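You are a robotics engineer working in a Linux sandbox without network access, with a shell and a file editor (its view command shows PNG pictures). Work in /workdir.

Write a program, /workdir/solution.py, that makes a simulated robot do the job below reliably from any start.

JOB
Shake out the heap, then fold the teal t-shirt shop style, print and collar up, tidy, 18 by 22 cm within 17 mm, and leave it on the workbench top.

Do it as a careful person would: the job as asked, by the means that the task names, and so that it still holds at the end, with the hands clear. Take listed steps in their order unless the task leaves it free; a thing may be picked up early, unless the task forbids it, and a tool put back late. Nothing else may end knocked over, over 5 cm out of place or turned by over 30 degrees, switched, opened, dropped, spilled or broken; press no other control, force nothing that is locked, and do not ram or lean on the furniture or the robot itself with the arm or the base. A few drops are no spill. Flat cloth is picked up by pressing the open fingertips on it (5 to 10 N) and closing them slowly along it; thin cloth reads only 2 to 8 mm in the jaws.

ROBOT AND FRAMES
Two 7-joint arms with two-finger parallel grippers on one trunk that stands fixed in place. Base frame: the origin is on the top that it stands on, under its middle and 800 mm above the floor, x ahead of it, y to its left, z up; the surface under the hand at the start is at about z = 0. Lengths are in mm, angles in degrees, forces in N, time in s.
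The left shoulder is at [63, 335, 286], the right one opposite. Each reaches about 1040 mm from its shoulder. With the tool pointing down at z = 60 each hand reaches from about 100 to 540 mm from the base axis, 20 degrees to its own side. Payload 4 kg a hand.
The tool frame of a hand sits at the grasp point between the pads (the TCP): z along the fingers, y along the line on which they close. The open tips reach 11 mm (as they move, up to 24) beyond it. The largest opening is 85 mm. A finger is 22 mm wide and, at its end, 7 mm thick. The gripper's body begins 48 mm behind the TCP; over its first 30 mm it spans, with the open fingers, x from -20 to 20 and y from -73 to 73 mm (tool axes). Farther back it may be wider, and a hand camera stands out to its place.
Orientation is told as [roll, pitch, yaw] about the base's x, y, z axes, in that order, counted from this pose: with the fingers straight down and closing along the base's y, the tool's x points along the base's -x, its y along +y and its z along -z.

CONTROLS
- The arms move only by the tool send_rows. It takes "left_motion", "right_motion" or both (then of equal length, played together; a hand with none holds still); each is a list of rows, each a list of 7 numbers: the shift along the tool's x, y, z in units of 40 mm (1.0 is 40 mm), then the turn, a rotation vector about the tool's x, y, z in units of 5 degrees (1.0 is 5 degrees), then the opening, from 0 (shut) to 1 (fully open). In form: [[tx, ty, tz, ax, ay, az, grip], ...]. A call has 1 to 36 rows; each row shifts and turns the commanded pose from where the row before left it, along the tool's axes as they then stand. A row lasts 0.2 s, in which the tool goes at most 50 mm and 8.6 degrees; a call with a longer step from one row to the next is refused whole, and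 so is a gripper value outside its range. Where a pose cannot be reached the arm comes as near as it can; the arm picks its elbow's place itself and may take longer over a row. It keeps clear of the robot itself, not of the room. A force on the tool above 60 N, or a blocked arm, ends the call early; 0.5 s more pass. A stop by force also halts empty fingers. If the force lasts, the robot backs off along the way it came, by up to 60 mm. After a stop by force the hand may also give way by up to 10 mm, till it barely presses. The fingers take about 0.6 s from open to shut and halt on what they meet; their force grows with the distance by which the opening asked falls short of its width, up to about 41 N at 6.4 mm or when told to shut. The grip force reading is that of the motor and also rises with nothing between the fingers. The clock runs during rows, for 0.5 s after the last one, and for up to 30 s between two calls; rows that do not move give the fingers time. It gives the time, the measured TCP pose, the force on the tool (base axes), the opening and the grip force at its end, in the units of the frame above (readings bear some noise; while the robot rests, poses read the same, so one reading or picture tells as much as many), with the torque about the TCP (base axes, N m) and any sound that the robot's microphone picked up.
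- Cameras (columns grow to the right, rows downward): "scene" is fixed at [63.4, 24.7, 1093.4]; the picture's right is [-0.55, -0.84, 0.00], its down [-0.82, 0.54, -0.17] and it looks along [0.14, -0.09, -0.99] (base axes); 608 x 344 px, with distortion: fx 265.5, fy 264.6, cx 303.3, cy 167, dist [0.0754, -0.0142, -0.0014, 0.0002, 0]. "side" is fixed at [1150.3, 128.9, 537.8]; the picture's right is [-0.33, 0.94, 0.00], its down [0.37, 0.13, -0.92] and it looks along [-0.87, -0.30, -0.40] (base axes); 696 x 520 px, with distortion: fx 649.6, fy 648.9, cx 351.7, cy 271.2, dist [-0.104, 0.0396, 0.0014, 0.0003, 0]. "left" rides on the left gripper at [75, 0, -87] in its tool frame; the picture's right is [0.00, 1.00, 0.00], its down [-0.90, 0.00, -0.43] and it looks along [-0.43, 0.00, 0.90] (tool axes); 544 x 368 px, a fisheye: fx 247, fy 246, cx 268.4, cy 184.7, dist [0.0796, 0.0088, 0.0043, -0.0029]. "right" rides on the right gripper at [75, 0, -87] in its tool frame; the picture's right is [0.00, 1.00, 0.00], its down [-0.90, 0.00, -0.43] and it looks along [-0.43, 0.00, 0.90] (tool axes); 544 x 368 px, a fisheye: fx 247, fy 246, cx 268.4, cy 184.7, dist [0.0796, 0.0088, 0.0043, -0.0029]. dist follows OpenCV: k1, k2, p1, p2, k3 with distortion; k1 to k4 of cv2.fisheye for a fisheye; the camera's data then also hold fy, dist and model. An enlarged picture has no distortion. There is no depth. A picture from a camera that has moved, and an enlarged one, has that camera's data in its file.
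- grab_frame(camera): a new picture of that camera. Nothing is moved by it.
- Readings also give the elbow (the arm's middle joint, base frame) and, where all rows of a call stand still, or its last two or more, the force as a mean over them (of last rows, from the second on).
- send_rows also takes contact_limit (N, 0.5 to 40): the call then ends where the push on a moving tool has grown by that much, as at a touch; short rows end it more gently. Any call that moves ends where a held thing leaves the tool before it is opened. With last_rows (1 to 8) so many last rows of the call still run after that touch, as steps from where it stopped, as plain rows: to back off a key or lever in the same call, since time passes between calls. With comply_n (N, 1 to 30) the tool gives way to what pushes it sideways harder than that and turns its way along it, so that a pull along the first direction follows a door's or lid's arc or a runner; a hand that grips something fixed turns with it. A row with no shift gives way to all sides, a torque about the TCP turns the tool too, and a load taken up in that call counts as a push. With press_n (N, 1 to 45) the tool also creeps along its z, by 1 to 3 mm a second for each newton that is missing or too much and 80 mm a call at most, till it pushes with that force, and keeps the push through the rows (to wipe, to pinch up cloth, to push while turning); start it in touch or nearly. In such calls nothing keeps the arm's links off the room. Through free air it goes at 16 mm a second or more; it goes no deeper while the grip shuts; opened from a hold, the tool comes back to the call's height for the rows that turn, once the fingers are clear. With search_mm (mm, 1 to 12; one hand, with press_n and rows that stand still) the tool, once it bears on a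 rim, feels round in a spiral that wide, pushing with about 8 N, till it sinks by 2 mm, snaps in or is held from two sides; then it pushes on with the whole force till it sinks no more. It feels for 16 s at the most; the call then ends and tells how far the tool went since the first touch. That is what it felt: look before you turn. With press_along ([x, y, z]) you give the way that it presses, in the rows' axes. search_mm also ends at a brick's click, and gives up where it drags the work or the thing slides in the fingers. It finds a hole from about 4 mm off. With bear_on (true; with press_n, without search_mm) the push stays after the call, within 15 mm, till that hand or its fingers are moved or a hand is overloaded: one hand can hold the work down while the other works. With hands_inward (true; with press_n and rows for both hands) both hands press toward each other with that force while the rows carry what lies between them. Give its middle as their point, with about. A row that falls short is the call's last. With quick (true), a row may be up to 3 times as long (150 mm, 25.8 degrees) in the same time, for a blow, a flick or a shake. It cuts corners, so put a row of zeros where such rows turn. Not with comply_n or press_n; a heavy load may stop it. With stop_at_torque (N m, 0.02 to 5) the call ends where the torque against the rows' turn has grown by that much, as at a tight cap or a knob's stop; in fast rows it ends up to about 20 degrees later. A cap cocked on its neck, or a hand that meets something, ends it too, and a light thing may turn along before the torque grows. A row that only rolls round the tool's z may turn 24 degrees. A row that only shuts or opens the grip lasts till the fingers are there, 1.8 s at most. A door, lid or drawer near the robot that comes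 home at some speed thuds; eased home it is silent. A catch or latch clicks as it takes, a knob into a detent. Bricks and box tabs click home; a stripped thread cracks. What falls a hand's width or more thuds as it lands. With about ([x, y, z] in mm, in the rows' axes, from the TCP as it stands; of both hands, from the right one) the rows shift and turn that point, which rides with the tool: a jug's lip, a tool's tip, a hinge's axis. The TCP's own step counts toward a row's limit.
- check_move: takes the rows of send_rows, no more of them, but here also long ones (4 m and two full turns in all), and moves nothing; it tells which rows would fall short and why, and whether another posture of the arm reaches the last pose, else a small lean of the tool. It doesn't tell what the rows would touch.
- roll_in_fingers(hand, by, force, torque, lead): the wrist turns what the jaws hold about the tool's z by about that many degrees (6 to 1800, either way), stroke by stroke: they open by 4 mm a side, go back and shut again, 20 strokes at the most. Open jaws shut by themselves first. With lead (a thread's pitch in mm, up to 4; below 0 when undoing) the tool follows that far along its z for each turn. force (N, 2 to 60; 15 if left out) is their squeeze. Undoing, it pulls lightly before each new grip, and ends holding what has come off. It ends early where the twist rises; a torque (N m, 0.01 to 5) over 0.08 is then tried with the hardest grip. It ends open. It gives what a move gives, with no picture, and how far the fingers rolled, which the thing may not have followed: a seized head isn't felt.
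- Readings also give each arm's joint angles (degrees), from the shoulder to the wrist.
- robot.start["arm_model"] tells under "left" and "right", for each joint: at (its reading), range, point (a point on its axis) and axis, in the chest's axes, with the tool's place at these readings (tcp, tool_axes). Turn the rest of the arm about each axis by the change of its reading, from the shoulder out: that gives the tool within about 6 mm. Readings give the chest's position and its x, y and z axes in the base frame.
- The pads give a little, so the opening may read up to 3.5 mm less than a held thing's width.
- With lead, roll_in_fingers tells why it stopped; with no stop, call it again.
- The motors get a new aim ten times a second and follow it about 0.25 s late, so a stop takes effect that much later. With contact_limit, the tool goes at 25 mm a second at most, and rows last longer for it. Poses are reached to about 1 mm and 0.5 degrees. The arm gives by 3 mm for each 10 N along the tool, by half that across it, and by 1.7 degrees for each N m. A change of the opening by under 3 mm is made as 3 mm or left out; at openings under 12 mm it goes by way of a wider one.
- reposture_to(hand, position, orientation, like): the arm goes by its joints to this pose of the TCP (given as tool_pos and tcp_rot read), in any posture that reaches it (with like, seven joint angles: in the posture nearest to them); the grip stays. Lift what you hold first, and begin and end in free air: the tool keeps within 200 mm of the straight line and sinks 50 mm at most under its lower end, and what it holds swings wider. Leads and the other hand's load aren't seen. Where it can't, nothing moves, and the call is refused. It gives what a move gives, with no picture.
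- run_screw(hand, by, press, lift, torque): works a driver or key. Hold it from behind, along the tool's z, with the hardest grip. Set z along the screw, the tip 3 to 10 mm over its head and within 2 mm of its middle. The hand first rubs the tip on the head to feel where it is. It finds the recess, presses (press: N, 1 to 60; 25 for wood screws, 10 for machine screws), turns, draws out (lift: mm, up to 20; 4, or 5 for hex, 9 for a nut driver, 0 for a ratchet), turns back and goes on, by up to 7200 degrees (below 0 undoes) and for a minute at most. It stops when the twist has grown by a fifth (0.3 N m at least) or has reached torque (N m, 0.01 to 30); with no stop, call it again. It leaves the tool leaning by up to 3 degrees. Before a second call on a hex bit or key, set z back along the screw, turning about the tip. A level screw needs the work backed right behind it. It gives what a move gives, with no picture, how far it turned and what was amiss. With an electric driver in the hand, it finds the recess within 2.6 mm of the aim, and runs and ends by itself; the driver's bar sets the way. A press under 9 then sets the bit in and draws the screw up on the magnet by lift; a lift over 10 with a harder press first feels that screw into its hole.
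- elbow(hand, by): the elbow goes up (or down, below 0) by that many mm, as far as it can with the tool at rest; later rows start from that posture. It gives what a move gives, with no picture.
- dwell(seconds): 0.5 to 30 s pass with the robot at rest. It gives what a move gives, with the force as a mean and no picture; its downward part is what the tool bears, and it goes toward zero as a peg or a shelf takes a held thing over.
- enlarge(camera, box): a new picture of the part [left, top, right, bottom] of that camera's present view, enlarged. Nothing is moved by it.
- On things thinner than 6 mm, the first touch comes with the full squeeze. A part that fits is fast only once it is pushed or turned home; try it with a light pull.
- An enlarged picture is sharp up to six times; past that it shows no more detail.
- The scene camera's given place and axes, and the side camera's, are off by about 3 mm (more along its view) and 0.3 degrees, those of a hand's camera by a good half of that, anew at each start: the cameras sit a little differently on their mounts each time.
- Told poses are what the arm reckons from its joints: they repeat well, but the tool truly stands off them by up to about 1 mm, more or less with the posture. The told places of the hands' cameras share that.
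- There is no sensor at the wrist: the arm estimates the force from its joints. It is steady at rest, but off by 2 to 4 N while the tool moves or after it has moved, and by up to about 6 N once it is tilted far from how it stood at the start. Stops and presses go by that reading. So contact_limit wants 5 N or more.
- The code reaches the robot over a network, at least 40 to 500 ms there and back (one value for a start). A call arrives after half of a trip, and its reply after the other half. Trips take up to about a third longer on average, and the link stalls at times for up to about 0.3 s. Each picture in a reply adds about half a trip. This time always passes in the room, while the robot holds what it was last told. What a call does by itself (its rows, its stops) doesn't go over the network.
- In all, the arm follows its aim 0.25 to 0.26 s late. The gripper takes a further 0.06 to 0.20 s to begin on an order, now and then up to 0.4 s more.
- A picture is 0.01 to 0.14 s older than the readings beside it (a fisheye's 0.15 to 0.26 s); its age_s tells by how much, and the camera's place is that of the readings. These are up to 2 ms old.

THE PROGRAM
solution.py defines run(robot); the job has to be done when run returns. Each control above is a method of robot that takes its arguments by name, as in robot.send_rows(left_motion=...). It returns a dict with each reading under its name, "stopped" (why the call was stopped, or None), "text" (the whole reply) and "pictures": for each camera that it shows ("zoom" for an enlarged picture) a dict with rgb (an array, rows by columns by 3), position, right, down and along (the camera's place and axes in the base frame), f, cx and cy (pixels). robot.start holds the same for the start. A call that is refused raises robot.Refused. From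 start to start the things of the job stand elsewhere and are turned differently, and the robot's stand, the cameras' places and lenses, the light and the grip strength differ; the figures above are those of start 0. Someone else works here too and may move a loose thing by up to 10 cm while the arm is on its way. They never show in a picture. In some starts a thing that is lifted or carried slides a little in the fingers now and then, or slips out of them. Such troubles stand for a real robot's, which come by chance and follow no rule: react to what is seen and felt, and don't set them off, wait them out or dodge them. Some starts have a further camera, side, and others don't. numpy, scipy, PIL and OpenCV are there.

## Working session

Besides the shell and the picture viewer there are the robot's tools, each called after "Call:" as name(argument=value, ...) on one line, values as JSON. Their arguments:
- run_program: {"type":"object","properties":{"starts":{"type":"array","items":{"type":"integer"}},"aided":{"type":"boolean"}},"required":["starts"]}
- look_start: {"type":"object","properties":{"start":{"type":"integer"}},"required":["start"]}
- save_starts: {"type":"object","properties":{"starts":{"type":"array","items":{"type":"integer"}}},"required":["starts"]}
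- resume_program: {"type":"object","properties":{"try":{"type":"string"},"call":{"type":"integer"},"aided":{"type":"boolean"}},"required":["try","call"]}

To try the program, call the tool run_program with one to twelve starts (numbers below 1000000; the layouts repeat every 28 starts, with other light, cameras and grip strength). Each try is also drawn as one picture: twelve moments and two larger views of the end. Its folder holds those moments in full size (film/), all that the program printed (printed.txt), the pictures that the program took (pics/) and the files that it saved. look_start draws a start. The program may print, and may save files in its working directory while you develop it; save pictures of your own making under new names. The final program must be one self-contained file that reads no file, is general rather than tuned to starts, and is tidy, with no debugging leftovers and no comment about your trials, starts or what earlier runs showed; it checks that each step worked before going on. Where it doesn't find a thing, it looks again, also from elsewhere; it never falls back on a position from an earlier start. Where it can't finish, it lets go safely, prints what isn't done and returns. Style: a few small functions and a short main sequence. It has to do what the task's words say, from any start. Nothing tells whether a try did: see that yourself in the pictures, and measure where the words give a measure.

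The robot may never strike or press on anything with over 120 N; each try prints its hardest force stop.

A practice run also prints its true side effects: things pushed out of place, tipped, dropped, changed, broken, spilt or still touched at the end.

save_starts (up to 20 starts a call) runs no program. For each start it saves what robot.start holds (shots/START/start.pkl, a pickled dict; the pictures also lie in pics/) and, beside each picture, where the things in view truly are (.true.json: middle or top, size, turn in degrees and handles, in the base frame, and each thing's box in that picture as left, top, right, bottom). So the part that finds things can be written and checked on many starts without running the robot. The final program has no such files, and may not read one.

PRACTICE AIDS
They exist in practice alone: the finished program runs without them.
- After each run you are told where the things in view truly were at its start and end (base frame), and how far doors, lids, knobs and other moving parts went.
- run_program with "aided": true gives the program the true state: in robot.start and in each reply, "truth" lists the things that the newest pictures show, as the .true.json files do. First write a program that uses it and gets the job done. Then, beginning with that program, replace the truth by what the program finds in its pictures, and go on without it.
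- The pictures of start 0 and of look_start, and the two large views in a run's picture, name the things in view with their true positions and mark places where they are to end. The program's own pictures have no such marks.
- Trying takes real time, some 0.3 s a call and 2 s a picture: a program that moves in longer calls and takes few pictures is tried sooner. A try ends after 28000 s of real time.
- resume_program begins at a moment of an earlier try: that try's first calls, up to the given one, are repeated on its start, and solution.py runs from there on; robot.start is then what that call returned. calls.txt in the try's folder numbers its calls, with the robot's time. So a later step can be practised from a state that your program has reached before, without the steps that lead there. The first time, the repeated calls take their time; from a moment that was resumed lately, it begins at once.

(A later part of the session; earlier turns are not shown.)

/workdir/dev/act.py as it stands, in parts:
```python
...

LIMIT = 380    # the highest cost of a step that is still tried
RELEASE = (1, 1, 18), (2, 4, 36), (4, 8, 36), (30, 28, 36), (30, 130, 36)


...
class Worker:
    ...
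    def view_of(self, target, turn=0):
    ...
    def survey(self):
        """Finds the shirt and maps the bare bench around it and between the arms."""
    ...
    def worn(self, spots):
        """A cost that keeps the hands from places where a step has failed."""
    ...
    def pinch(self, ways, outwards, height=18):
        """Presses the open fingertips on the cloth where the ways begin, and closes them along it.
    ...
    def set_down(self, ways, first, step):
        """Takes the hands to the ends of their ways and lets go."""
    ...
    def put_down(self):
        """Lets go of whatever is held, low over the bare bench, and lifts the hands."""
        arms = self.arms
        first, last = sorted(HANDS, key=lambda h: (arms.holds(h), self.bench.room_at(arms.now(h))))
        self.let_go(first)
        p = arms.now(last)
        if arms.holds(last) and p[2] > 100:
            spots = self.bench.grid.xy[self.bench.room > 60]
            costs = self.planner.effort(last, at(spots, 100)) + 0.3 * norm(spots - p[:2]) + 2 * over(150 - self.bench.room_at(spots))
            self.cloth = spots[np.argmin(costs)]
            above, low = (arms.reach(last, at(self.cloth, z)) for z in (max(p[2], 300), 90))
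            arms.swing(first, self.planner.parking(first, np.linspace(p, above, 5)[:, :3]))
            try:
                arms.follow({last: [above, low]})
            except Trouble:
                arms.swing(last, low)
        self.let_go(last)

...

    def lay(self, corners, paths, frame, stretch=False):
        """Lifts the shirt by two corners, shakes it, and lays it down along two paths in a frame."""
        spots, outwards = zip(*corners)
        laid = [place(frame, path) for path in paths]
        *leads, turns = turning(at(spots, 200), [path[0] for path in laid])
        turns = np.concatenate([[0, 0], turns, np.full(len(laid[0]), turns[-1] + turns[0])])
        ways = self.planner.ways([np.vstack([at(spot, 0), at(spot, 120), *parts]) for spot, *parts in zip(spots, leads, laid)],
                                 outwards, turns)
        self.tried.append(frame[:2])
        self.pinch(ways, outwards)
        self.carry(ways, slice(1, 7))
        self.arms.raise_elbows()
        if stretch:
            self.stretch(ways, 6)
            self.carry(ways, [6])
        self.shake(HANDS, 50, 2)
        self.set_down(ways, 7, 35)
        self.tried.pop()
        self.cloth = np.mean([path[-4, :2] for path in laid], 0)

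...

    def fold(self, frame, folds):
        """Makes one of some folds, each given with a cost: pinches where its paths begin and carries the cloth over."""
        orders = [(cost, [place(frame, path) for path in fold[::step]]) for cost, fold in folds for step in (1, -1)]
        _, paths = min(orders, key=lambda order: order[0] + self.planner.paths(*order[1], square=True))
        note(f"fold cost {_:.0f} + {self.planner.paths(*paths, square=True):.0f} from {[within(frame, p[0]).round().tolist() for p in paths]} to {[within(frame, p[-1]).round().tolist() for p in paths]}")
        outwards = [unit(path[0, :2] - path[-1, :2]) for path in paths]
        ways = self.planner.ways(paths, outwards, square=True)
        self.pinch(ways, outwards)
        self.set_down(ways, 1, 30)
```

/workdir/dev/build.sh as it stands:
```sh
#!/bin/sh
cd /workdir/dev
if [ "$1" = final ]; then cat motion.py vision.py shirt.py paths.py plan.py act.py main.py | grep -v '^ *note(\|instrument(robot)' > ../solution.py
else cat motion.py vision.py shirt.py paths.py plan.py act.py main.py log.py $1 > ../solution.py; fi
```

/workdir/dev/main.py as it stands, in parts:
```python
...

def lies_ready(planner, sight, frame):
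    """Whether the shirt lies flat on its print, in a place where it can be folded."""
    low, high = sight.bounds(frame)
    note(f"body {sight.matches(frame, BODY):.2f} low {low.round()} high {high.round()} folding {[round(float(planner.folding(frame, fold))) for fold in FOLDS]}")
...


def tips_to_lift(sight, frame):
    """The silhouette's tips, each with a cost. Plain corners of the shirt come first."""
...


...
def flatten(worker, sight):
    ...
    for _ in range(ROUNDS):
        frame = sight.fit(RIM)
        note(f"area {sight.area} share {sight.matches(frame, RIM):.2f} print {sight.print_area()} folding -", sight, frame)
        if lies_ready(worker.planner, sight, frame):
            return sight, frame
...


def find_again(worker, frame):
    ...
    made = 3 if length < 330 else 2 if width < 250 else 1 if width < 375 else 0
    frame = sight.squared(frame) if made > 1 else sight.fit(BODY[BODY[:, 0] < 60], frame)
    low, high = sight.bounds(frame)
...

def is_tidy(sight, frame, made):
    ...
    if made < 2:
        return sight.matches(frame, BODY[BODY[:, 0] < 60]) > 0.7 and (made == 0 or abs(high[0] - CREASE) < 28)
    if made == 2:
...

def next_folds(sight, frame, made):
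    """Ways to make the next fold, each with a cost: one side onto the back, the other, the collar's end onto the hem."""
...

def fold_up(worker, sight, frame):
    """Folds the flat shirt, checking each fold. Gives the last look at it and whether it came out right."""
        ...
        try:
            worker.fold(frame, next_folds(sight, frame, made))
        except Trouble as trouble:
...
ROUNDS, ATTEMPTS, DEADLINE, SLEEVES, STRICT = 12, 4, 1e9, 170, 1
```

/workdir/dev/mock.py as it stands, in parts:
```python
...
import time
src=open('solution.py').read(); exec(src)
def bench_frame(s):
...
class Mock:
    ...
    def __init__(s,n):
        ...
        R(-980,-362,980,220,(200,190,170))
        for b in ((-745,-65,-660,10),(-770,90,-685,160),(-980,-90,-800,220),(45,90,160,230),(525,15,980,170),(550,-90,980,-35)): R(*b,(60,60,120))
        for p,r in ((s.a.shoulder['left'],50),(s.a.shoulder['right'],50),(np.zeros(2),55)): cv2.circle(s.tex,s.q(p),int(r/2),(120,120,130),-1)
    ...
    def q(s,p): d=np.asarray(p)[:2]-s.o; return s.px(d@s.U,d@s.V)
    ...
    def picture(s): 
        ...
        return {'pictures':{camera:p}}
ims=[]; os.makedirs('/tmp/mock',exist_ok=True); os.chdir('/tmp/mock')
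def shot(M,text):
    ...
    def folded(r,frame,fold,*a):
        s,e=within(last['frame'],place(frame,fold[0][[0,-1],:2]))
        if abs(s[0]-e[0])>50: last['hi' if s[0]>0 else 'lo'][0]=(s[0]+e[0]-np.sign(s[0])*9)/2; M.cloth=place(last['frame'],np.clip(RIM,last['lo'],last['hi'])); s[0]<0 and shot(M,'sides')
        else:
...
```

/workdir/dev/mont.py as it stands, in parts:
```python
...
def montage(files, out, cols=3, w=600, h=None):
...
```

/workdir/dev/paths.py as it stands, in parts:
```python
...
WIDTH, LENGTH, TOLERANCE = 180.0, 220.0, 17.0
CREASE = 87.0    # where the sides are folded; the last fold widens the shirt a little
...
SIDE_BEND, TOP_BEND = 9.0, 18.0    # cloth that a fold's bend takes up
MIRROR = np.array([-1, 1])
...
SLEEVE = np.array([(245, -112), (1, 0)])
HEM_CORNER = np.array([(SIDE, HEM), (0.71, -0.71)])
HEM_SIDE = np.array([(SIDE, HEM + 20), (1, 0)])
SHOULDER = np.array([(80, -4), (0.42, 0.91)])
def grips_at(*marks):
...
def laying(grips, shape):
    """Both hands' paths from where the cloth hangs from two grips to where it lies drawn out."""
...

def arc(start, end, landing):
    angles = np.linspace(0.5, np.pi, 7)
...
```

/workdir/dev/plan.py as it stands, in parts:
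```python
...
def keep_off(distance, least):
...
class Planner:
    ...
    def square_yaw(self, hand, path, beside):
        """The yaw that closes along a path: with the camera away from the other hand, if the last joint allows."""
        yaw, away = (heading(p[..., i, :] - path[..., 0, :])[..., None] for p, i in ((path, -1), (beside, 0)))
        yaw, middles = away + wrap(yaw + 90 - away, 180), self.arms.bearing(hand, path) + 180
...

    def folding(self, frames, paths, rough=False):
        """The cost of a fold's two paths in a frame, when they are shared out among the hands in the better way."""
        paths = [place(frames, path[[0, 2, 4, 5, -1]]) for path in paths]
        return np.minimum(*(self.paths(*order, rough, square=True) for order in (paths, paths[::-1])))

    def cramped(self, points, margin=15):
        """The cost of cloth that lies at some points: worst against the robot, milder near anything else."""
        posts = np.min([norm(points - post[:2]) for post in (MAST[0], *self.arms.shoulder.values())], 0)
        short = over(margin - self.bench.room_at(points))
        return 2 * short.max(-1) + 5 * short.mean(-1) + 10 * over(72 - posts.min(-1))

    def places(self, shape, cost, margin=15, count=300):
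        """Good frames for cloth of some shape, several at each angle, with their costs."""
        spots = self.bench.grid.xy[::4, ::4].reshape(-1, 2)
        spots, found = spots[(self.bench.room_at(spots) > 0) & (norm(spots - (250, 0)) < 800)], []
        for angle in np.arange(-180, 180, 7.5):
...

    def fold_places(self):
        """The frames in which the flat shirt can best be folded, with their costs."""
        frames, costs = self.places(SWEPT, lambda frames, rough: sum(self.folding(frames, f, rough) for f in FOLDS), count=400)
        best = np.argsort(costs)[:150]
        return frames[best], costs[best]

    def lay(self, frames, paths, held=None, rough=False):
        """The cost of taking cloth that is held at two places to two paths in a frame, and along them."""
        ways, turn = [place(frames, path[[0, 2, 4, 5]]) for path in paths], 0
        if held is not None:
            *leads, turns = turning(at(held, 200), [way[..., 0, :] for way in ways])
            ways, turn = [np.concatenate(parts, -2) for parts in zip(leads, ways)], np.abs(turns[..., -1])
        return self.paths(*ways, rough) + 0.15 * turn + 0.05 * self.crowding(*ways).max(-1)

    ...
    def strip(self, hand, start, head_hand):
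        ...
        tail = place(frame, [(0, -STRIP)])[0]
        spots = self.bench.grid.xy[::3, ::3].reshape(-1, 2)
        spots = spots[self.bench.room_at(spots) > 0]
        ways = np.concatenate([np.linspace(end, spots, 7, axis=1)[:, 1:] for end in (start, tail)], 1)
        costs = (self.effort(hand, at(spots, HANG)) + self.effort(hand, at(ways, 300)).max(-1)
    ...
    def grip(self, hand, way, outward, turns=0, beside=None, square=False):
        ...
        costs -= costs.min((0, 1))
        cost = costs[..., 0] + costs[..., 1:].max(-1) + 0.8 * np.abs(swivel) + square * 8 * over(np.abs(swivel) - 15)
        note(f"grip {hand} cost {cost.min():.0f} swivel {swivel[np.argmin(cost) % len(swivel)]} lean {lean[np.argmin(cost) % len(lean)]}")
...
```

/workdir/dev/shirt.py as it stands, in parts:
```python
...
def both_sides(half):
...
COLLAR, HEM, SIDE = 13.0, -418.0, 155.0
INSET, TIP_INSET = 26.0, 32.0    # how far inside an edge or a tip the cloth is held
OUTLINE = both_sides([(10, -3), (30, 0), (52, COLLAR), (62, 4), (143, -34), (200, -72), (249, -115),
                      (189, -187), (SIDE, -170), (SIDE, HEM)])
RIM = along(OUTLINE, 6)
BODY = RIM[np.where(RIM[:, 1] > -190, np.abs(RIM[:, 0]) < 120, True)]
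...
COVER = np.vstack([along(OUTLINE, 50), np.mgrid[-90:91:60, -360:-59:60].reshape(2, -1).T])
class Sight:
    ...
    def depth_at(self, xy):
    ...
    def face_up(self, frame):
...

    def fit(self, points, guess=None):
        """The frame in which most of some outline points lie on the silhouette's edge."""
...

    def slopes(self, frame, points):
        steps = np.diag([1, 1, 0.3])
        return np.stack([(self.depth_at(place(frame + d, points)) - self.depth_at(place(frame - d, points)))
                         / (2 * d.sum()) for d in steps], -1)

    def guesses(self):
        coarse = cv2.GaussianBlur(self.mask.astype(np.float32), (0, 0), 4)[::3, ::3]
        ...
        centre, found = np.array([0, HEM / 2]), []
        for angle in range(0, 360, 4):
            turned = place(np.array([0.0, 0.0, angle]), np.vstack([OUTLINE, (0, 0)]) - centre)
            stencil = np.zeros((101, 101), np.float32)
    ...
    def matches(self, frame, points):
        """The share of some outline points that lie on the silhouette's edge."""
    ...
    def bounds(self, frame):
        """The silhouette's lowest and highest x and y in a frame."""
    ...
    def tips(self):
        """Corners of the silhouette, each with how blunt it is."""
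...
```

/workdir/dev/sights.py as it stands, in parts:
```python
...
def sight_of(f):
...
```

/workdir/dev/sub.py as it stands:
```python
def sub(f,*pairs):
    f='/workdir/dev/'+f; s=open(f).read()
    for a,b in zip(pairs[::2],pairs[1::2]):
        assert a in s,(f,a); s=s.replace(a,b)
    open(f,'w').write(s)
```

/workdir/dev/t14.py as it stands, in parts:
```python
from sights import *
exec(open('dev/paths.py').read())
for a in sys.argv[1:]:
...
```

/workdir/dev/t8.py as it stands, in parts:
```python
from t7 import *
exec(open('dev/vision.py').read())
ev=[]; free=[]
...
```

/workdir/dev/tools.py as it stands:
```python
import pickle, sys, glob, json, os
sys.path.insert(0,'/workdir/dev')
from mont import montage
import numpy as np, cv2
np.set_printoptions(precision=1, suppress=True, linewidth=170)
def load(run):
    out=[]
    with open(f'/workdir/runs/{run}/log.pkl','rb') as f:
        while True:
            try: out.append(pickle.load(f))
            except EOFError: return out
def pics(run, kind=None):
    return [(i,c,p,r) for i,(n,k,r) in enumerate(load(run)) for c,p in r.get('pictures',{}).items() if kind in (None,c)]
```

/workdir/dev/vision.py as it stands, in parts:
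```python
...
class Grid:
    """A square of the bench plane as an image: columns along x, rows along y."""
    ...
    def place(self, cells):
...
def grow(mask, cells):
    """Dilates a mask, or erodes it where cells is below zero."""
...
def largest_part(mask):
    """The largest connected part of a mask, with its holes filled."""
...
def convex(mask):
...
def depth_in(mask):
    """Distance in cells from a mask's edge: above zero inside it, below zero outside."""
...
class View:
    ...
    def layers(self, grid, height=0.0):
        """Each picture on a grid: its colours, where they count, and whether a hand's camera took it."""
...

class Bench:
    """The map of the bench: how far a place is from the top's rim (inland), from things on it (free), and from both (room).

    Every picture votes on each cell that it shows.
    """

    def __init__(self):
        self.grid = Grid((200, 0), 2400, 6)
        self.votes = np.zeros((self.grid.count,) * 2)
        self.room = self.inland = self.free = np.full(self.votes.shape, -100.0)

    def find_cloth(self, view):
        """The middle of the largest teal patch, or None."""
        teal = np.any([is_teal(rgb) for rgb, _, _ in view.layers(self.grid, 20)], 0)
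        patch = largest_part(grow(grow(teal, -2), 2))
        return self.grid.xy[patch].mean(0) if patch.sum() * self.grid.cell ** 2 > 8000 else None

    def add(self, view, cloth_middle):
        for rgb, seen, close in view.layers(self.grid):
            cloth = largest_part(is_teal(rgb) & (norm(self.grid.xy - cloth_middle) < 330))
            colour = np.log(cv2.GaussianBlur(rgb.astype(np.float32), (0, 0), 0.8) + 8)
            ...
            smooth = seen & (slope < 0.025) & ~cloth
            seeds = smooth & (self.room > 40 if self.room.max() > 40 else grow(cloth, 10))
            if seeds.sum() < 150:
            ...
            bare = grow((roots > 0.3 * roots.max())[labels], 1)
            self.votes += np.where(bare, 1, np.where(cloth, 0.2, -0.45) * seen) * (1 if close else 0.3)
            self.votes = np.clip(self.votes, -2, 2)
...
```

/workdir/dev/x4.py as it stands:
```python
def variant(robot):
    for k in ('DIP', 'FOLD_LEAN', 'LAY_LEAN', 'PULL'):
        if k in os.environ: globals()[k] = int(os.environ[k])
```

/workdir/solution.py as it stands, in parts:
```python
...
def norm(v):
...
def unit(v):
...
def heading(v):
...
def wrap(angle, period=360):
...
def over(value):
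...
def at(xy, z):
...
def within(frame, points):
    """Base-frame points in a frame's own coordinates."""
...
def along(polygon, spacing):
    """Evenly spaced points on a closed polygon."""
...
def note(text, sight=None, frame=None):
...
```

```bash
cd /workdir && python3 - <<'E'
import sys; sys.path.insert(0,'dev')
from sub import sub
sub('plan.py','costs[..., 1:].max(-1) +','costs[..., 1:].max(-1, initial=0) +')
E
dev/build.sh x4.py; rm -f v/a.png; (V=1 timeout 550 python3 dev/mock.py 0 4 7 2 16 2>&1 | grep -v '^PLAN\| area \| rect \| end\|^$' | cut -c1-170)
```

```text
  0 tip [] {'strain': 0, 'j7': 122, 'arm': 347, 'mast': 166, 'cam': 236, 'post': 89}
  lay [] {'strain': 0, 'j7': 127, 'arm': 179, 'mast': 158, 'cam': 128, 'post': 100}
  lay [] {'strain': 10, 'j7': 150, 'arm': 170, 'mast': 153, 'cam': 139, 'post': 126}
  sides [] {'strain': 0, 'j7': 125, 'arm': 162, 'mast': 149, 'cam': 153, 'post': 136}
  top [] {'strain': 4, 'j7': 193, 'arm': 158, 'mast': 137, 'cam': 89, 'post': 132}
Folded to 177 by 221 mm. True
0: sim 177 cpu 67
NOTE #12 t=9.8 sleeve hand 171 172 best place [248. -24.  15.] 75
NOTE #27 t=39.6 chosen [440. -72. -45.] costs [250, 14]
NOTE #47 t=71.9 option 1 reach 177 lay 109 folding 84 goal [296. -48.   8.]
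NOTE #47 t=71.9 option -1 reach 4 lay 58 folding 121 goal [ 464. -336. -135.]
NOTE #47 t=71.9 chosen [ 464. -336. -135.] costs [370, 183]
NOTE #66 t=103.9 fold cost 0 + 20 from [[130.0, -398.0], [223.0, -114.0]] to [[53.0, -398.0], [-40.0, -114.0]]
NOTE #81 t=127.1 fold cost 68 + 21 from [[-128.0, -399.0], [-178.0, -113.0]] to [[-54.0, -399.0], [-5.0, -113.0]]
NOTE #95 t=149.4 fold cost 0 + 88 from [[-68.0, -26.0], [68.0, -27.0]] to [[-68.0, -406.0], [68.0, -405.0]]
  4 tip ['r strain 0 j7 173 z 266'] {'strain': 0, 'j7': 134, 'arm': 339, 'mast': 166, 'cam': 236, 'post': 89}
  lay [] {'strain': 0, 'j7': 127, 'arm': 180, 'mast': 157, 'cam': 131, 'post': 98}
  lay [] {'strain': 0, 'j7': 150, 'arm': 170, 'mast': 135, 'cam': 140, 'post': 126}
  sides [] {'strain': 3, 'j7': 135, 'arm': 178, 'mast': 142, 'cam': 157, 'post': 141}
  top ['l strain 17 j7 -105 z -0', 'l strain 17 j7 -105 z 18'] {'strain': 18, 'j7': 183, 'arm': 176, 'mast': 136, 'cam': 97, 'post': 130}
Folded to 177 by 220 mm. True
4: sim 177 cpu 67
NOTE #12 t=9.8 sleeve hand 274 361 best place [ 440. -336. -142.] 218
NOTE #27 t=39.6 chosen [440. -72. -45.] costs [282, 14]
NOTE #47 t=71.9 option 1 reach 174 lay 66 folding 323 goal [224.   0.  22.]
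NOTE #47 t=71.9 option -1 reach 4 lay 40 folding 243 goal [ 464. -312. -135.]
NOTE #47 t=71.9 chosen [ 464. -312. -135.] costs [563, 286]
NOTE #66 t=104.1 fold cost 0 + 47 from [[129.0, -399.0], [222.0, -114.0]] to [[54.0, -399.0], [-39.0, -114.0]]
NOTE #81 t=127.5 fold cost 22 + 40 from [[-129.0, -396.0], [-206.0, -115.0]] to [[-54.0, -396.0], [24.0, -115.0]]
NOTE #95 t=149.8 fold cost 0 + 303 from [[-69.0, -28.0], [64.0, -25.0]] to [[-69.0, -404.0], [64.0, -407.0]]
  7 tip [] {'strain': 0, 'j7': 135, 'arm': 341, 'mast': 166, 'cam': 236, 'post': 89}
  lay [] {'strain': 0, 'j7': 127, 'arm': 180, 'mast': 158, 'cam': 129, 'post': 99}
  lay [] {'strain': 0, 'j7': 150, 'arm': 170, 'mast': 135, 'cam': 139, 'post': 125}
  sides [] {'strain': 2, 'j7': 132, 'arm': 177, 'mast': 149, 'cam': 165, 'post': 150}
  top ['l strain 23 j7 -97 z -0', 'l strain 24 j7 -97 z 18'] {'strain': 26, 'j7': 175, 'arm': 174, 'mast': 156, 'cam': 101, 'post': 160}
Folded to 175 by 221 mm. True
7: sim 176 cpu 65
NOTE #12 t=9.8 sleeve hand 274 361 best place [ 440. -336. -142.] 219
NOTE #27 t=39.6 chosen [440. -72. -45.] costs [253, 17]
NOTE #47 t=71.9 option 1 reach 173 lay 125 folding 259 goal [200.   0.  30.]
NOTE #47 t=71.9 option -1 reach 4 lay 40 folding 242 goal [ 464. -312. -135.]
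NOTE #47 t=71.9 chosen [ 464. -312. -135.] costs [557, 286]
NOTE #66 t=104.1 fold cost 0 + 28 from [[129.0, -397.0], [222.0, -114.0]] to [[54.0, -397.0], [-39.0, -114.0]]
NOTE #81 t=127.3 fold cost 68 + 58 from [[-129.0, -398.0], [-177.0, -115.0]] to [[-54.0, -398.0], [-6.0, -115.0]]
NOTE #95 t=149.6 fold cost 0 + 148 from [[-70.0, -29.0], [71.0, -29.0]] to [[-70.0, -403.0], [71.0, -403.0]]
  2 tip [] {'strain': 1, 'j7': 148, 'arm': 242, 'mast': 211, 'cam': 166, 'post': 162}
  lay [] {'strain': 2, 'j7': 127, 'arm': 177, 'mast': 144, 'cam': 147, 'post': 110}
  lay [] {'strain': 19, 'j7': 150, 'arm': 171, 'mast': 122, 'cam': 123, 'post': 107}
  sides [] {'strain': 1, 'j7': 136, 'arm': 157, 'mast': 142, 'cam': 150, 'post': 130}
  top ['r strain 19 j7 -106 z -0', 'r strain 20 j7 -106 z 18'] {'strain': 21, 'j7': 143, 'arm': 159, 'mast': 130, 'cam': 82, 'post': 124}
Folded to 179 by 221 mm. True
2: sim 178 cpu 61
NOTE #18 t=14.7 sleeve hand 170 191 best place [248.  24. 165.] 87
NOTE #34 t=43.4 chosen [ 464.  120. -128.] costs [17]
NOTE #54 t=75.5 option 1 reach 349 lay 138 folding 122 goal [272.  24. 165.]
NOTE #54 t=75.5 option -1 reach 3 lay 57 folding 120 goal [464. 336. -45.]
NOTE #54 t=75.5 chosen [464. 336. -45.] costs [610, 180]
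NOTE #72 t=106.8 fold cost 22 + 26 from [[207.0, -114.0], [129.0, -404.0]] to [[-24.0, -114.0], [54.0, -404.0]]
NOTE #86 t=129.1 fold cost 0 + 46 from [[-220.0, -115.0], [-128.0, -400.0]] to [[33.0, -115.0], [-58.0, -400.0]]
NOTE #101 t=152.5 fold cost 0 + 181 from [[-64.0, -25.0], [70.0, -26.0]] to [[-64.0, -407.0], [70.0, -406.0]]
  16 tip [] {'strain': 3, 'j7': 136, 'arm': 264, 'mast': 273, 'cam': 251, 'post': 343}
  lay [] {'strain': 0, 'j7': 117, 'arm': 174, 'mast': 146, 'cam': 177, 'post': 174}
  lay ['l strain 22 j7 -78 z 252'] {'strain': 28, 'j7': 107, 'arm': 173, 'mast': 176, 'cam': 129, 'post': 172}
  sides [] {'strain': 12, 'j7': 133, 'arm': 166, 'mast': 120, 'cam': 106, 'post': 87}
  top [] {'strain': 0, 'j7': 115, 'arm': 126, 'mast': 186, 'cam': 144, 'post': 119}
Folded to 179 by 220 mm. True
16: sim 176 cpu 51
NOTE #12 t=9.8 sleeve hand 169 138 best place [344.  72. 172.] 59
NOTE #28 t=38.7 chosen [224. 336.  60.] costs [7, 447]
NOTE #47 t=69.9 option 1 reach 0 lay 66 folding 101 goal [224.   0. 158.]
NOTE #47 t=69.9 option -1 reach 201 lay 88 folding 121 goal [464. 336. -45.]
NOTE #47 t=69.9 chosen [224.   0. 158.] costs [167, 411]
NOTE #67 t=104.4 fold cost 0 + 25 from [[129.0, -397.0], [221.0, -116.0]] to [[54.0, -397.0], [-38.0, -116.0]]
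NOTE #82 t=127.8 fold cost 68 + 59 from [[-128.0, -395.0], [-177.0, -112.0]] to [[-58.0, -395.0], [-9.0, -112.0]]
NOTE #96 t=150.1 fold cost 0 + 33 from [[-69.0, -30.0], [73.0, -29.0]] to [[-69.0, -402.0], [73.0, -403.0]]
```

```bash
cd /workdir; cat > dev/t24.py <<'E'
from sights import *
ims=[]
for run in sys.argv[1:]:
    B=Bench(); L=load(run); fs=sorted(glob.glob(f'runs/{run}/sight*.pkl'))[:3]; tot=np.zeros(B.votes.shape); cnt=tot.copy(); col=np.zeros(tot.shape+(3,))
    for f in fs:
        s,v,text,frame,truth,n=sight_of(f); B.add(v,s.middle)
        for rgb,seen,close in v.layers(B.grid):
            light=np.log(cv2.GaussianBlur(rgb.astype(np.float32),(0,0),0.8)+8).mean(-1); slope=np.hypot(*(cv2.Sobel(light,-1,*d) for d in ((1,0),(0,1))))/8
            seen=grow(seen,-2); tot+=seen*(slope>0.04); cnt+=seen; col+=seen[...,None]*rgb
    a=(col/(cnt[...,None]+1e-6))[...,::-1].astype(np.uint8); b=np.dstack([(255*tot/(cnt+1e-6))]*3).astype(np.uint8); b[cnt==0]=(80,0,0); b[np.abs(B.inland)<5]=(0,0,255)
    ims+=[np.ascontiguousarray(np.rot90(x[::-1])[60:290,20:380]) for x in (a,b)]
montage(ims,'v/a.png',4,430)
E
rm -f v/a.png; python3 dev/t24.py 011_start0 011_start4 011_start2 011_start16 011_start6 011_start9
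```

```text
(no output)
```

View /workdir/v/a.png

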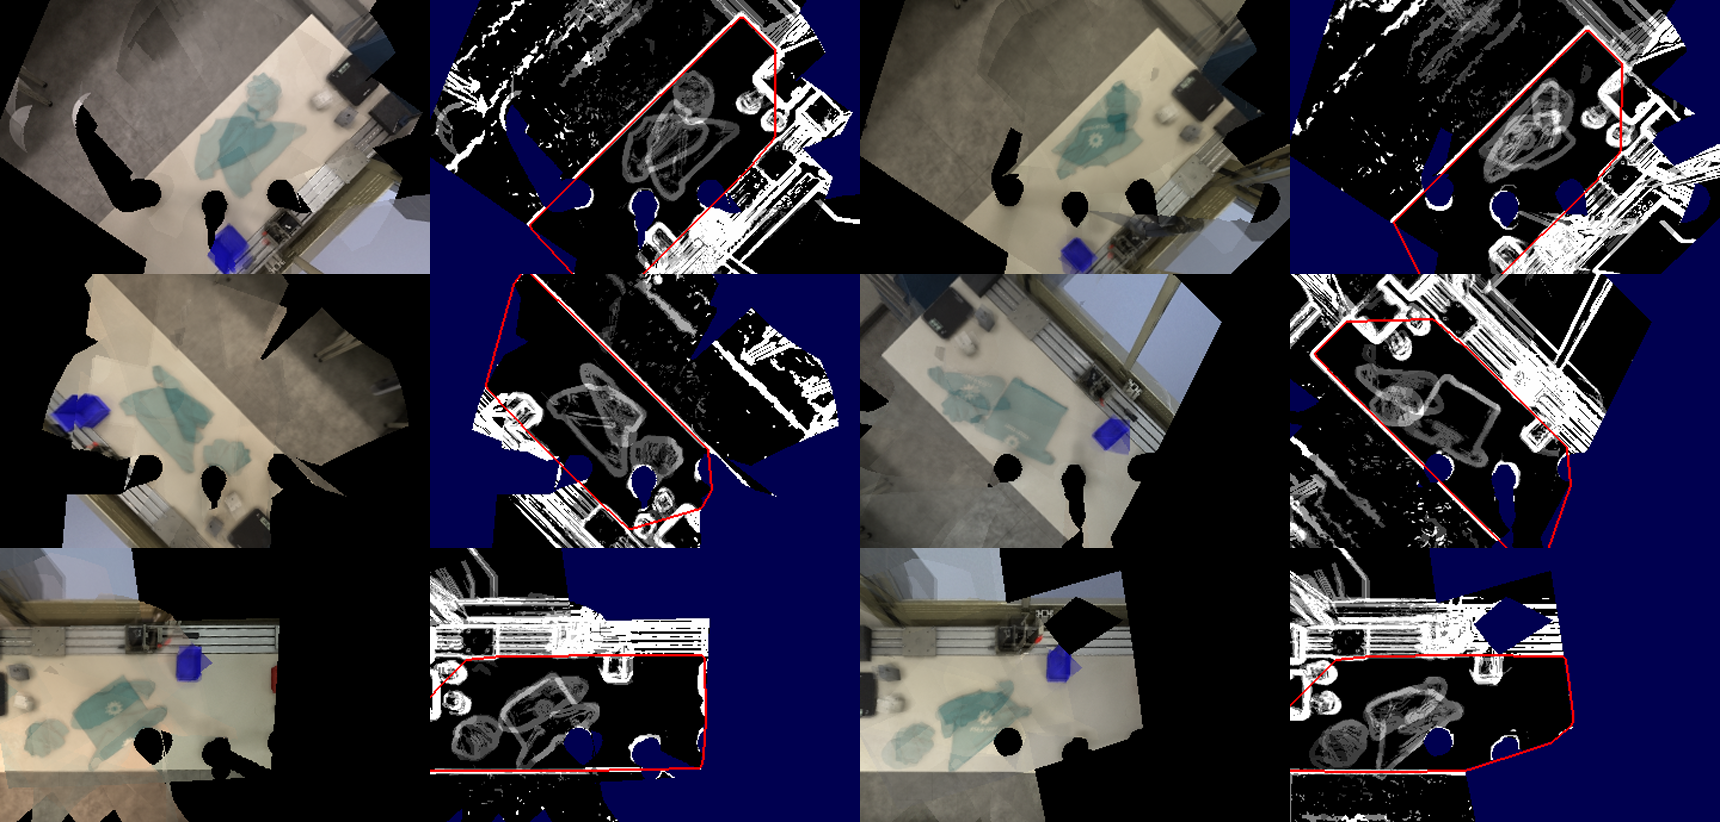

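```bash
cd /workdir && cat >> dev/sub.py <<'E'
def cut(f,a,b,new):
    f='/workdir/dev/'+f; s=open(f).read(); i=s.index(a); j=s.index(b,i) if b else len(s); open(f,'w').write(s[:i]+new+s[j:])
E
python3 - <<'E'
import sys; sys.path.insert(0,'dev')
from sub import sub,cut
cut('vision.py','class Bench:','    def find_cloth','''class Bench:
    """The map of the bench. Every picture votes on each cell that it shows.

    It tells how far a place is from the top's rim (inland), from any thing (free) and from both (room),
    and how far inside the space over the top and the open floor beside it (aloft).
    """

    def __init__(self):
        self.grid = Grid((200, 0), 2400, 6)
        self.bare, self.plain = np.zeros((2, self.grid.count, self.grid.count))
        self.maps = dict.fromkeys(("inland", "free", "room", "aloft"), self.bare - 100)

    def read(self, name, xy):
        return self.grid.read(self.maps[name], xy)

    def spots(self, room, every=3):
        spots = self.grid.xy[::every, ::every].reshape(-1, 2)
        return spots[self.read("room", spots) > room]

''')
cut('vision.py','            self.votes += ',None,'''            self.bare = np.clip(self.bare + np.where(bare, 1, np.where(cloth, 0.2, -0.45) * seen) * (1 if close else 0.3), -2, 2)
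            self.plain += seen * np.where(slope < 0.04, 1, -1.5)
            self.measure()

    def measure(self):
        top = grow(grow(self.bare > 0, 3), -3)
        hull = convex(largest_part(top))
        air = grow(grow(cv2.blur(np.float32(self.plain > 0), (13, 13)) > 0.7, -14), 19) & ~grow(hull, -3)
        space = largest_part(hull | grow(grow(air, -6), 6))
        masks = {"inland": hull, "free": space & (top | air), "room": top & hull, "aloft": space}
        self.maps = {name: depth_in(mask) * self.grid.cell for name, mask in masks.items()}
''')
sub('vision.py','seeds = smooth & (self.room > 40 if self.room.max() > 40 else grow(cloth, 10))','known = self.maps["room"] > 40\n            seeds = smooth & (known if known.any() else grow(cloth, 10))')
import re
for f in ('plan.py','act.py'):
    s=open('dev/'+f).read(); s=re.sub(r'\.(room|free|inland)_at\(',r'.read("\1", ',s); open('dev/'+f,'w').write(s)
sub('plan.py','''        room, inland = self.bench.read("room", tips), self.bench.read("inland", tips)
        low = 3 * over(48 - room) + 0.7 * over(80 - room) + keep_off(norm(tips[..., :2]), 115)
''','''        room, free, inland = (self.bench.read(name, tips) for name in ("room", "free", "inland"))
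        low = (3 * over(48 - np.where(tips[..., 2] <= 10, room, free)) + 0.7 * over(80 - free) + 0.2 * over(60 - inland)
               + keep_off(norm(tips[..., :2]), 115))
''','self.bench.read("inland", extent)','self.bench.read("aloft", extent)','self.bench.read("inland", links','self.bench.read("aloft", links','self.bench.read("inland", wrists','self.bench.read("aloft", wrists',
'''        spots = self.bench.grid.xy[::4, ::4].reshape(-1, 2)
        spots, found = spots[(self.bench.read("room", spots) > 0) & (norm(spots - (250, 0)) < 800)], []''','''        spots = self.bench.spots(0, 4)
        spots, found = spots[norm(spots - (250, 0)) < 800], []''',
'''        spots = self.bench.grid.xy[::3, ::3].reshape(-1, 2)
        spots = spots[self.bench.read("room", spots) > 0]
''','''        spots = self.bench.spots(0)
''')
sub('act.py','self.bench.grid.xy[self.bench.room > 60]','self.bench.spots(60)')
cut('plan.py','    def folding(','    def cramped(','''    def folding(self, frames, paths, rough=False):
        """The costs of a fold's two paths in a frame: with the left hand on the first, and on the second."""
        paths = [place(frames, path[[0, 1, 3, 5, 6, -1]]) for path in paths]
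        costs = np.array([self.paths(*order, rough, square=True) for order in (paths, paths[::-1])])
        return costs + 4 * over(costs - LIMIT) + 3 * over(40 - self.bench.read("free", sum(paths)[..., 1, :] / 2))

    def finishing(self, frames, side, pull, rough=False):
        """The cost of what is left once the shirt has been pulled to one side and that side has been folded."""
        frames = at(place(frames, [(side * pull, 0)])[..., 0, :], frames[..., 2])
        return (0.3 * pull + self.cramped(place(frames, BAND), 30)
                + sum(self.folding(frames, fold, rough).min(0) for fold in (plain_side_fold(-side), PLAIN_TOP_FOLD)))

''')
cut('plan.py','    def fold_places(','    def lay(','''    def fold_places(self):
        """The frames in which the flat shirt can best be folded, with their costs."""
        found = []
        for side, pull in PULLS:
            def cost(frames, rough):
                return self.folding(frames, plain_side_fold(side, pull), rough).min(0) + self.finishing(frames, side, pull, rough)

            found.append(self.places(FLAT, cost, count=150))
        frames, costs = map(np.concatenate, zip(*found))
        best = np.argsort(costs)[:150]
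        return frames[best], costs[best]

''')
sub('plan.py','POST = ','LIMIT = 380    # the highest cost of a step that is still tried\nPULLS = (1, 0), (1, 90), (-1, 90)\nPOST = ')
sub('act.py','LIMIT = 380    # the highest cost of a step that is still tried\n','')
cut('paths.py','def arc(',None,'''def arc(start, end, landing, pull=0):
    """A fold's path from a pinch to its landing. A pull first draws the whole shirt outward, away from the landing."""
    way, angles = np.subtract(end, start), np.linspace(0.5, np.pi, 7)
    share, pulled = (1 - np.cos(angles)) / 2, start - pull * unit(way)
    heights = 0.42 * norm(way) * np.sin(angles) + landing * share
    return np.vstack([at(start, 0), at(pulled, 14), at(pulled + share[:, None] * way, heights)])


LAND, PULL = (12, 16, 22), 16


def side_fold(grips, crease, pull=0):
    """The paths that fold a side over along x = crease."""
    return [arc((x, y), (2 * crease - x + np.sign(crease) * SIDE_BEND, y), LAND[int(y > -200)], pull) for x, y in grips]


def plain_side_fold(side, pull=0):
    return side_fold(np.array([(188, -112), (SIDE - INSET, HEM + 25)]) * (side, 1), side * CREASE, pull)


def top_fold(grips):
    """The paths that fold the collar's end down onto the hem."""
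    paths = np.array([arc((x, y), (x, 2 * (COLLAR - LENGTH) - y - TOP_BEND), LAND[2]) for x, y in grips])
    paths[:, -1, 1] -= PULL
    return paths


PLAIN_TOP_FOLD = top_fold([(66, -27), (-66, -27)])
HEM_GRIPS = grips_at(HEM_CORNER, HEM_CORNER * MIRROR)

# The room that the shirt takes: laid down by two far corners, flat, and with its sides folded.
SPREAD = np.vstack([along(both_sides([(235, 0), (190, -260), (90, -310)]), 50),
                    np.mgrid[-150:151:75, -225:-74:75].reshape(2, -1).T])
FLAT = np.clip(COVER, (-225, HEM), 225)
BAND = along(both_sides([(CREASE, COLLAR), (CREASE, HEM - 30)]), 60)
''')
cut('act.py','    def fold(',None,'''    def best_fold(self, frame, folds):
        """The cheapest of some folds, each given with a cost of its own: its whole cost, and each hand's path."""
        plans = []
        for cost, fold in folds:
            paths, costs = [place(frame, path) for path in fold], self.planner.folding(frame, fold)
            plans.append((cost + costs.min() + sum(self.worn(path[0]) for path in paths), paths[::(1, -1)[costs.argmin()]]))
        cost, paths = min(plans, key=lambda plan: plan[0])
        note(f"fold cost {cost:.0f} own {self.planner.paths(*paths, square=True):.0f} via {[within(frame, p[[0, 1, -1]]).round().astype(int).tolist() for p in paths]}")
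        return cost, paths

    def fold(self, paths):
        """Pinches the cloth where two paths begin and carries it over along them."""
        outwards = [unit(path[1, :2] - path[-1, :2]) for path in paths]
        ways = self.planner.ways(paths, outwards, square=True)
        self.pinch(ways, outwards)
        self.set_down(ways, 1, 30)
        self.cloth = np.mean([path[-1, :2] for path in paths], 0)
''')
sub('plan.py','for p, i in ((path, -1), (beside, 0)))','for p, i in ((path, -1), (beside, 1)))','heading(p[..., i, :] - path[..., 0, :])','heading(p[..., i, :] - path[..., 1, :])')
cut('shirt.py','    def fit(','    def slopes(','''    def fit(self, angles=range(0, 360, 4)):
        """The frame, at about one of some angles, in which most of the shirt's outline lies on the silhouette's edge."""
        fits = [least_squares(lambda f: self.depth_at(place(f, RIM)), frame, loss="arctan", f_scale=7,
                              jac=self.slopes, max_nfev=25) for frame in self.guesses(angles)]
        return min(fits, key=lambda fit: fit.cost).x

''')
sub('shirt.py','def slopes(self, frame, points):','def slopes(self, frame):','(self.depth_at(place(frame + d, points)) - self.depth_at(place(frame - d, points)))','(self.depth_at(place(frame + d, RIM)) - self.depth_at(place(frame - d, RIM)))',
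'def guesses(self):','def guesses(self, angles):','for angle in range(0, 360, 4):\n            turned','for angle in angles:\n            turned')
cut('main.py','def lies_ready(','def tips_to_lift(','''def lies_ready(worker, sight, frame):
    """Whether the shirt lies flat on its print, in a place where it can be folded."""
    low, high = sight.bounds(frame)
    note(f"body {sight.matches(frame, BODY):.2f} low {low.round()} high {high.round()}")
    return (sight.matches(frame, BODY) > 0.85 and min(-low[0], high[0]) > SLEEVES and not sight.face_up(frame)
            and worker.best_fold(frame, next_folds(worker.planner, sight, frame, 0))[0] < 3 * LIMIT)


''')
cut('main.py','def next_folds(','def fold_up(','''def next_folds(planner, sight, frame, made):
    """Ways to make the next fold, each with a cost: one side onto the back, the other, the collar's end onto the hem."""
    def grips(*marks):
        return within(frame, [sight.edge(frame, mark) for mark in marks])

    if made == 2:
        return [(0, top_fold(grips(SHOULDER, SHOULDER * MIRROR)))]
    if made == 1:
        edge = min(np.array(sight.bounds(frame))[:, 0], key=abs)
        choices = [(0, -np.sign(edge), edge - np.sign(edge) * (2 * CREASE + 3), 0)]
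    else:
        choices = [(planner.finishing(frame, side, pull), side, side * CREASE, pull) for side in (1, -1) for pull in (0, 50, 80, 110)]
    folds = []
    for cost, side, crease, pull in choices:
        sleeve, hem = grips(SLEEVE * (side, 1), HEM_SIDE * (side, 1))
        folds += [(cost + 1.5 * inward + upward, side_fold([sleeve - (side * inward, 0), hem + (0, upward)], crease, pull))
                  for inward in np.arange(0, 1 + over(abs(sleeve[0]) - 170), 20) for upward in (0, 25, 50)]
    return folds


''')
sub('main.py','lies_ready(worker.planner,','lies_ready(worker,','sight.fit(RIM)','sight.fit()','sight.fit(BODY[BODY[:, 0] < 60], frame)','sight.fit(frame[2] + np.arange(-16, 17, 4))',
'worker.fold(frame, next_folds(sight, frame, made))','worker.fold(worker.best_fold(frame, next_folds(worker.planner, sight, frame, made))[1])',
'''        return sight.matches(frame, BODY[BODY[:, 0] < 60]) > 0.7 and (made == 0 or abs(high[0] - CREASE) < 28)''',
'''        return sight.matches(frame, BODY) > 0.5 and (made == 0 or abs(min(-low[0], high[0]) - CREASE) < 28)''')
sub('mock.py',"        for b in ((-745","        R(-1000,222,1000,480,(150,150,150))\n        for v in range(222,480,24): R(-1000,v,1000,v+10,(40,40,40))\n        for b in ((-745",
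"""    def folded(r,frame,folds,*a):
        fold=folds[0][1]
        s,e=within(last['frame'],place(frame,fold[0][[0,-1],:2]))
""","""    def folded(r,paths):
        last['frame'][:2]+=paths[0][1,:2]-paths[0][0,:2]
        s,e=within(last['frame'],paths[0][[1,-1],:2])
""","s[0]<0 and shot(M,'sides')","shot(M,'side')")
E
cat > dev/t18.py <<'E'
# study: best fold frames per stand with square pinches, and the hem lay's costs
import sys; starts=list(map(int,sys.argv[1:])); sys.argv=sys.argv[:1]
exec(open('dev/mock.py').read().split("ims=[];")[0].replace("open('solution.py').read()","''.join(open(f'/workdir/dev/{n}.py').read() for n in ('motion','vision','shirt','paths','plan','act'))+'\\ndef note(*a): pass'"))
os.makedirs('/tmp/mock',exist_ok=True); os.chdir('/tmp/mock')
ims=[]
for n in starts:
    M=Mock(n); W=Worker(M); W.survey(); W.bench.add(W.view_of(np.array([300.,0])),W.cloth); P=W.planner
    t0=time.time(); F,C=P.fold_places(); print(n,f'{time.time()-t0:.0f}s')
    la,lb=(P.lay(F,laying(HEM_GRIPS[::s],COVER)) for s in (-1,1)); cr=P.cramped(place(F,FLAT))
    seen=[]
    for i in np.argsort(C+np.minimum(la,lb)):
        if all(abs(wrap(F[i,2]-a))>20 for a in seen) and len(seen)<3:
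            f=F[i]; c,side,pull=min((P.folding(f,plain_side_fold(s,p)).min()+P.finishing(f,s,p),s,p) for s,p in PULLS); g=np.append(place(f,[(side*pull,0)])[0],f[2])
            seen.append(F[i,2]); print('  ',F[i].round(),f'C {C[i]:.0f} cr {cr[i]:.0f} pull {side*pull} s {P.folding(f,plain_side_fold(side,pull)).min():.0f} {P.folding(g,plain_side_fold(-side)).min():.0f} top {P.folding(g,PLAIN_TOP_FOLD).min():.0f} lay L {la[i]:.0f} R {lb[i]:.0f}')
            if len(seen)<3:
                M.cloth=place(F[i],OUTLINE); im=M.picture(); cv2.polylines(im,[np.array([M.q(p) for p in place(g,BAND)])],True,(255,255,0),2); im=im[110:460,120:820,::-1].copy(); cv2.putText(im,str(n),(5,35),0,1.2,(0,255,255),3); ims.append(im)
montage(ims,'/workdir/v/a.png',4,420)
E
rm -f v/a.png; (python3 dev/t18.py 0 4 2 16 6 9 17 1) 2>&1 | tail -50
```

```text
0 26s
   [ 512. -288.   60.] C 83393 cr 284 pull 90 s 21737 31916 top 28939 lay L 6237 R 3692
   [ 512. -288. -150.] C 88321 cr 274 pull -90 s 19470 41702 top 26361 lay L 3089 R 3009
   [ 584. -288.   38.] C 89385 cr 296 pull 90 s 18693 31618 top 38357 lay L 7095 R 6556
4 25s
   [ 488. -240.   52.] C 67417 cr 285 pull 90 s 17608 24170 top 24895 lay L 4756 R 2755
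   [ 536. -144.   15.] C 74935 cr 298 pull 90 s 16978 33453 top 23746 lay L 3354 R 3320
   [ 416. -288.   75.] C 87845 cr 297 pull 90 s 22329 29729 top 34957 lay L 4158 R 1929
2 24s
   [248.  24. 165.] C 247 cr 0 pull 0 s 37 123 top 87 lay L 112 R 160
   [464. 336. -45.] C 370 cr 2 pull 0 s 232 13 top 122 lay L 50 R 140
   [ 392.   48. -172.] C 306 cr 0 pull 0 s 41 60 top 177 lay L 361 R 322
16 25s
   [368. 360. 165.] C 113487 cr 282 pull 90 s 26714 44959 top 40999 lay L 4923 R 6207
   [-88. -48. -68.] C 114433 cr 299 pull -90 s 25092 50193 top 38262 lay L 4876 R 5330
   [176. 312. 135.] C 121877 cr 275 pull 90 s 39894 49567 top 31701 lay L 6614 R 8352
6 21s
   [344. 192.  -8.] C 1058 cr 216 pull -90 s 256 348 top 184 lay L 1419 R 170
   [ 296. -192. -165.] C 985 cr 65 pull 0 s 298 492 top 130 lay L 2046 R 312
   [272. -48. 158.] C 1181 cr 272 pull 90 s 140 643 top 39 lay L 597 R 513
9 22s
   [248. 288.   0.] C 854 cr 148 pull 0 s 501 125 top 71 lay L 5754 R 199
   [ 368. -192. -165.] C 872 cr 215 pull 90 s 223 323 top 84 lay L 1486 R 371
   [ 224. -120.  150.] C 1310 cr 227 pull 90 s 155 574 top 257 lay L 739 R 495
17 25s
   [ 344. -168. -158.] C 1300 cr 243 pull 90 s 459 405 top 132 lay L 1657 R 529
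   [224. 288.  15.] C 2262 cr 204 pull -90 s 542 633 top 791 lay L 6387 R 369
   [224. -24. 158.] C 2391 cr 288 pull 90 s 368 1283 top 274 lay L 612 R 533
1 22s
   [ 248. -288. -180.] C 73530 cr 451 pull -90 s 17498 37766 top 17232 lay L 6950 R 3073
   [152. -24. 158.] C 85464 cr 415 pull -90 s 17975 38675 top 27737 lay L 2906 R 4153
   [ 128. -408.   22.] C 113579 cr 287 pull 90 s 21390 58691 top 32684 lay L 5974 R 6323
```

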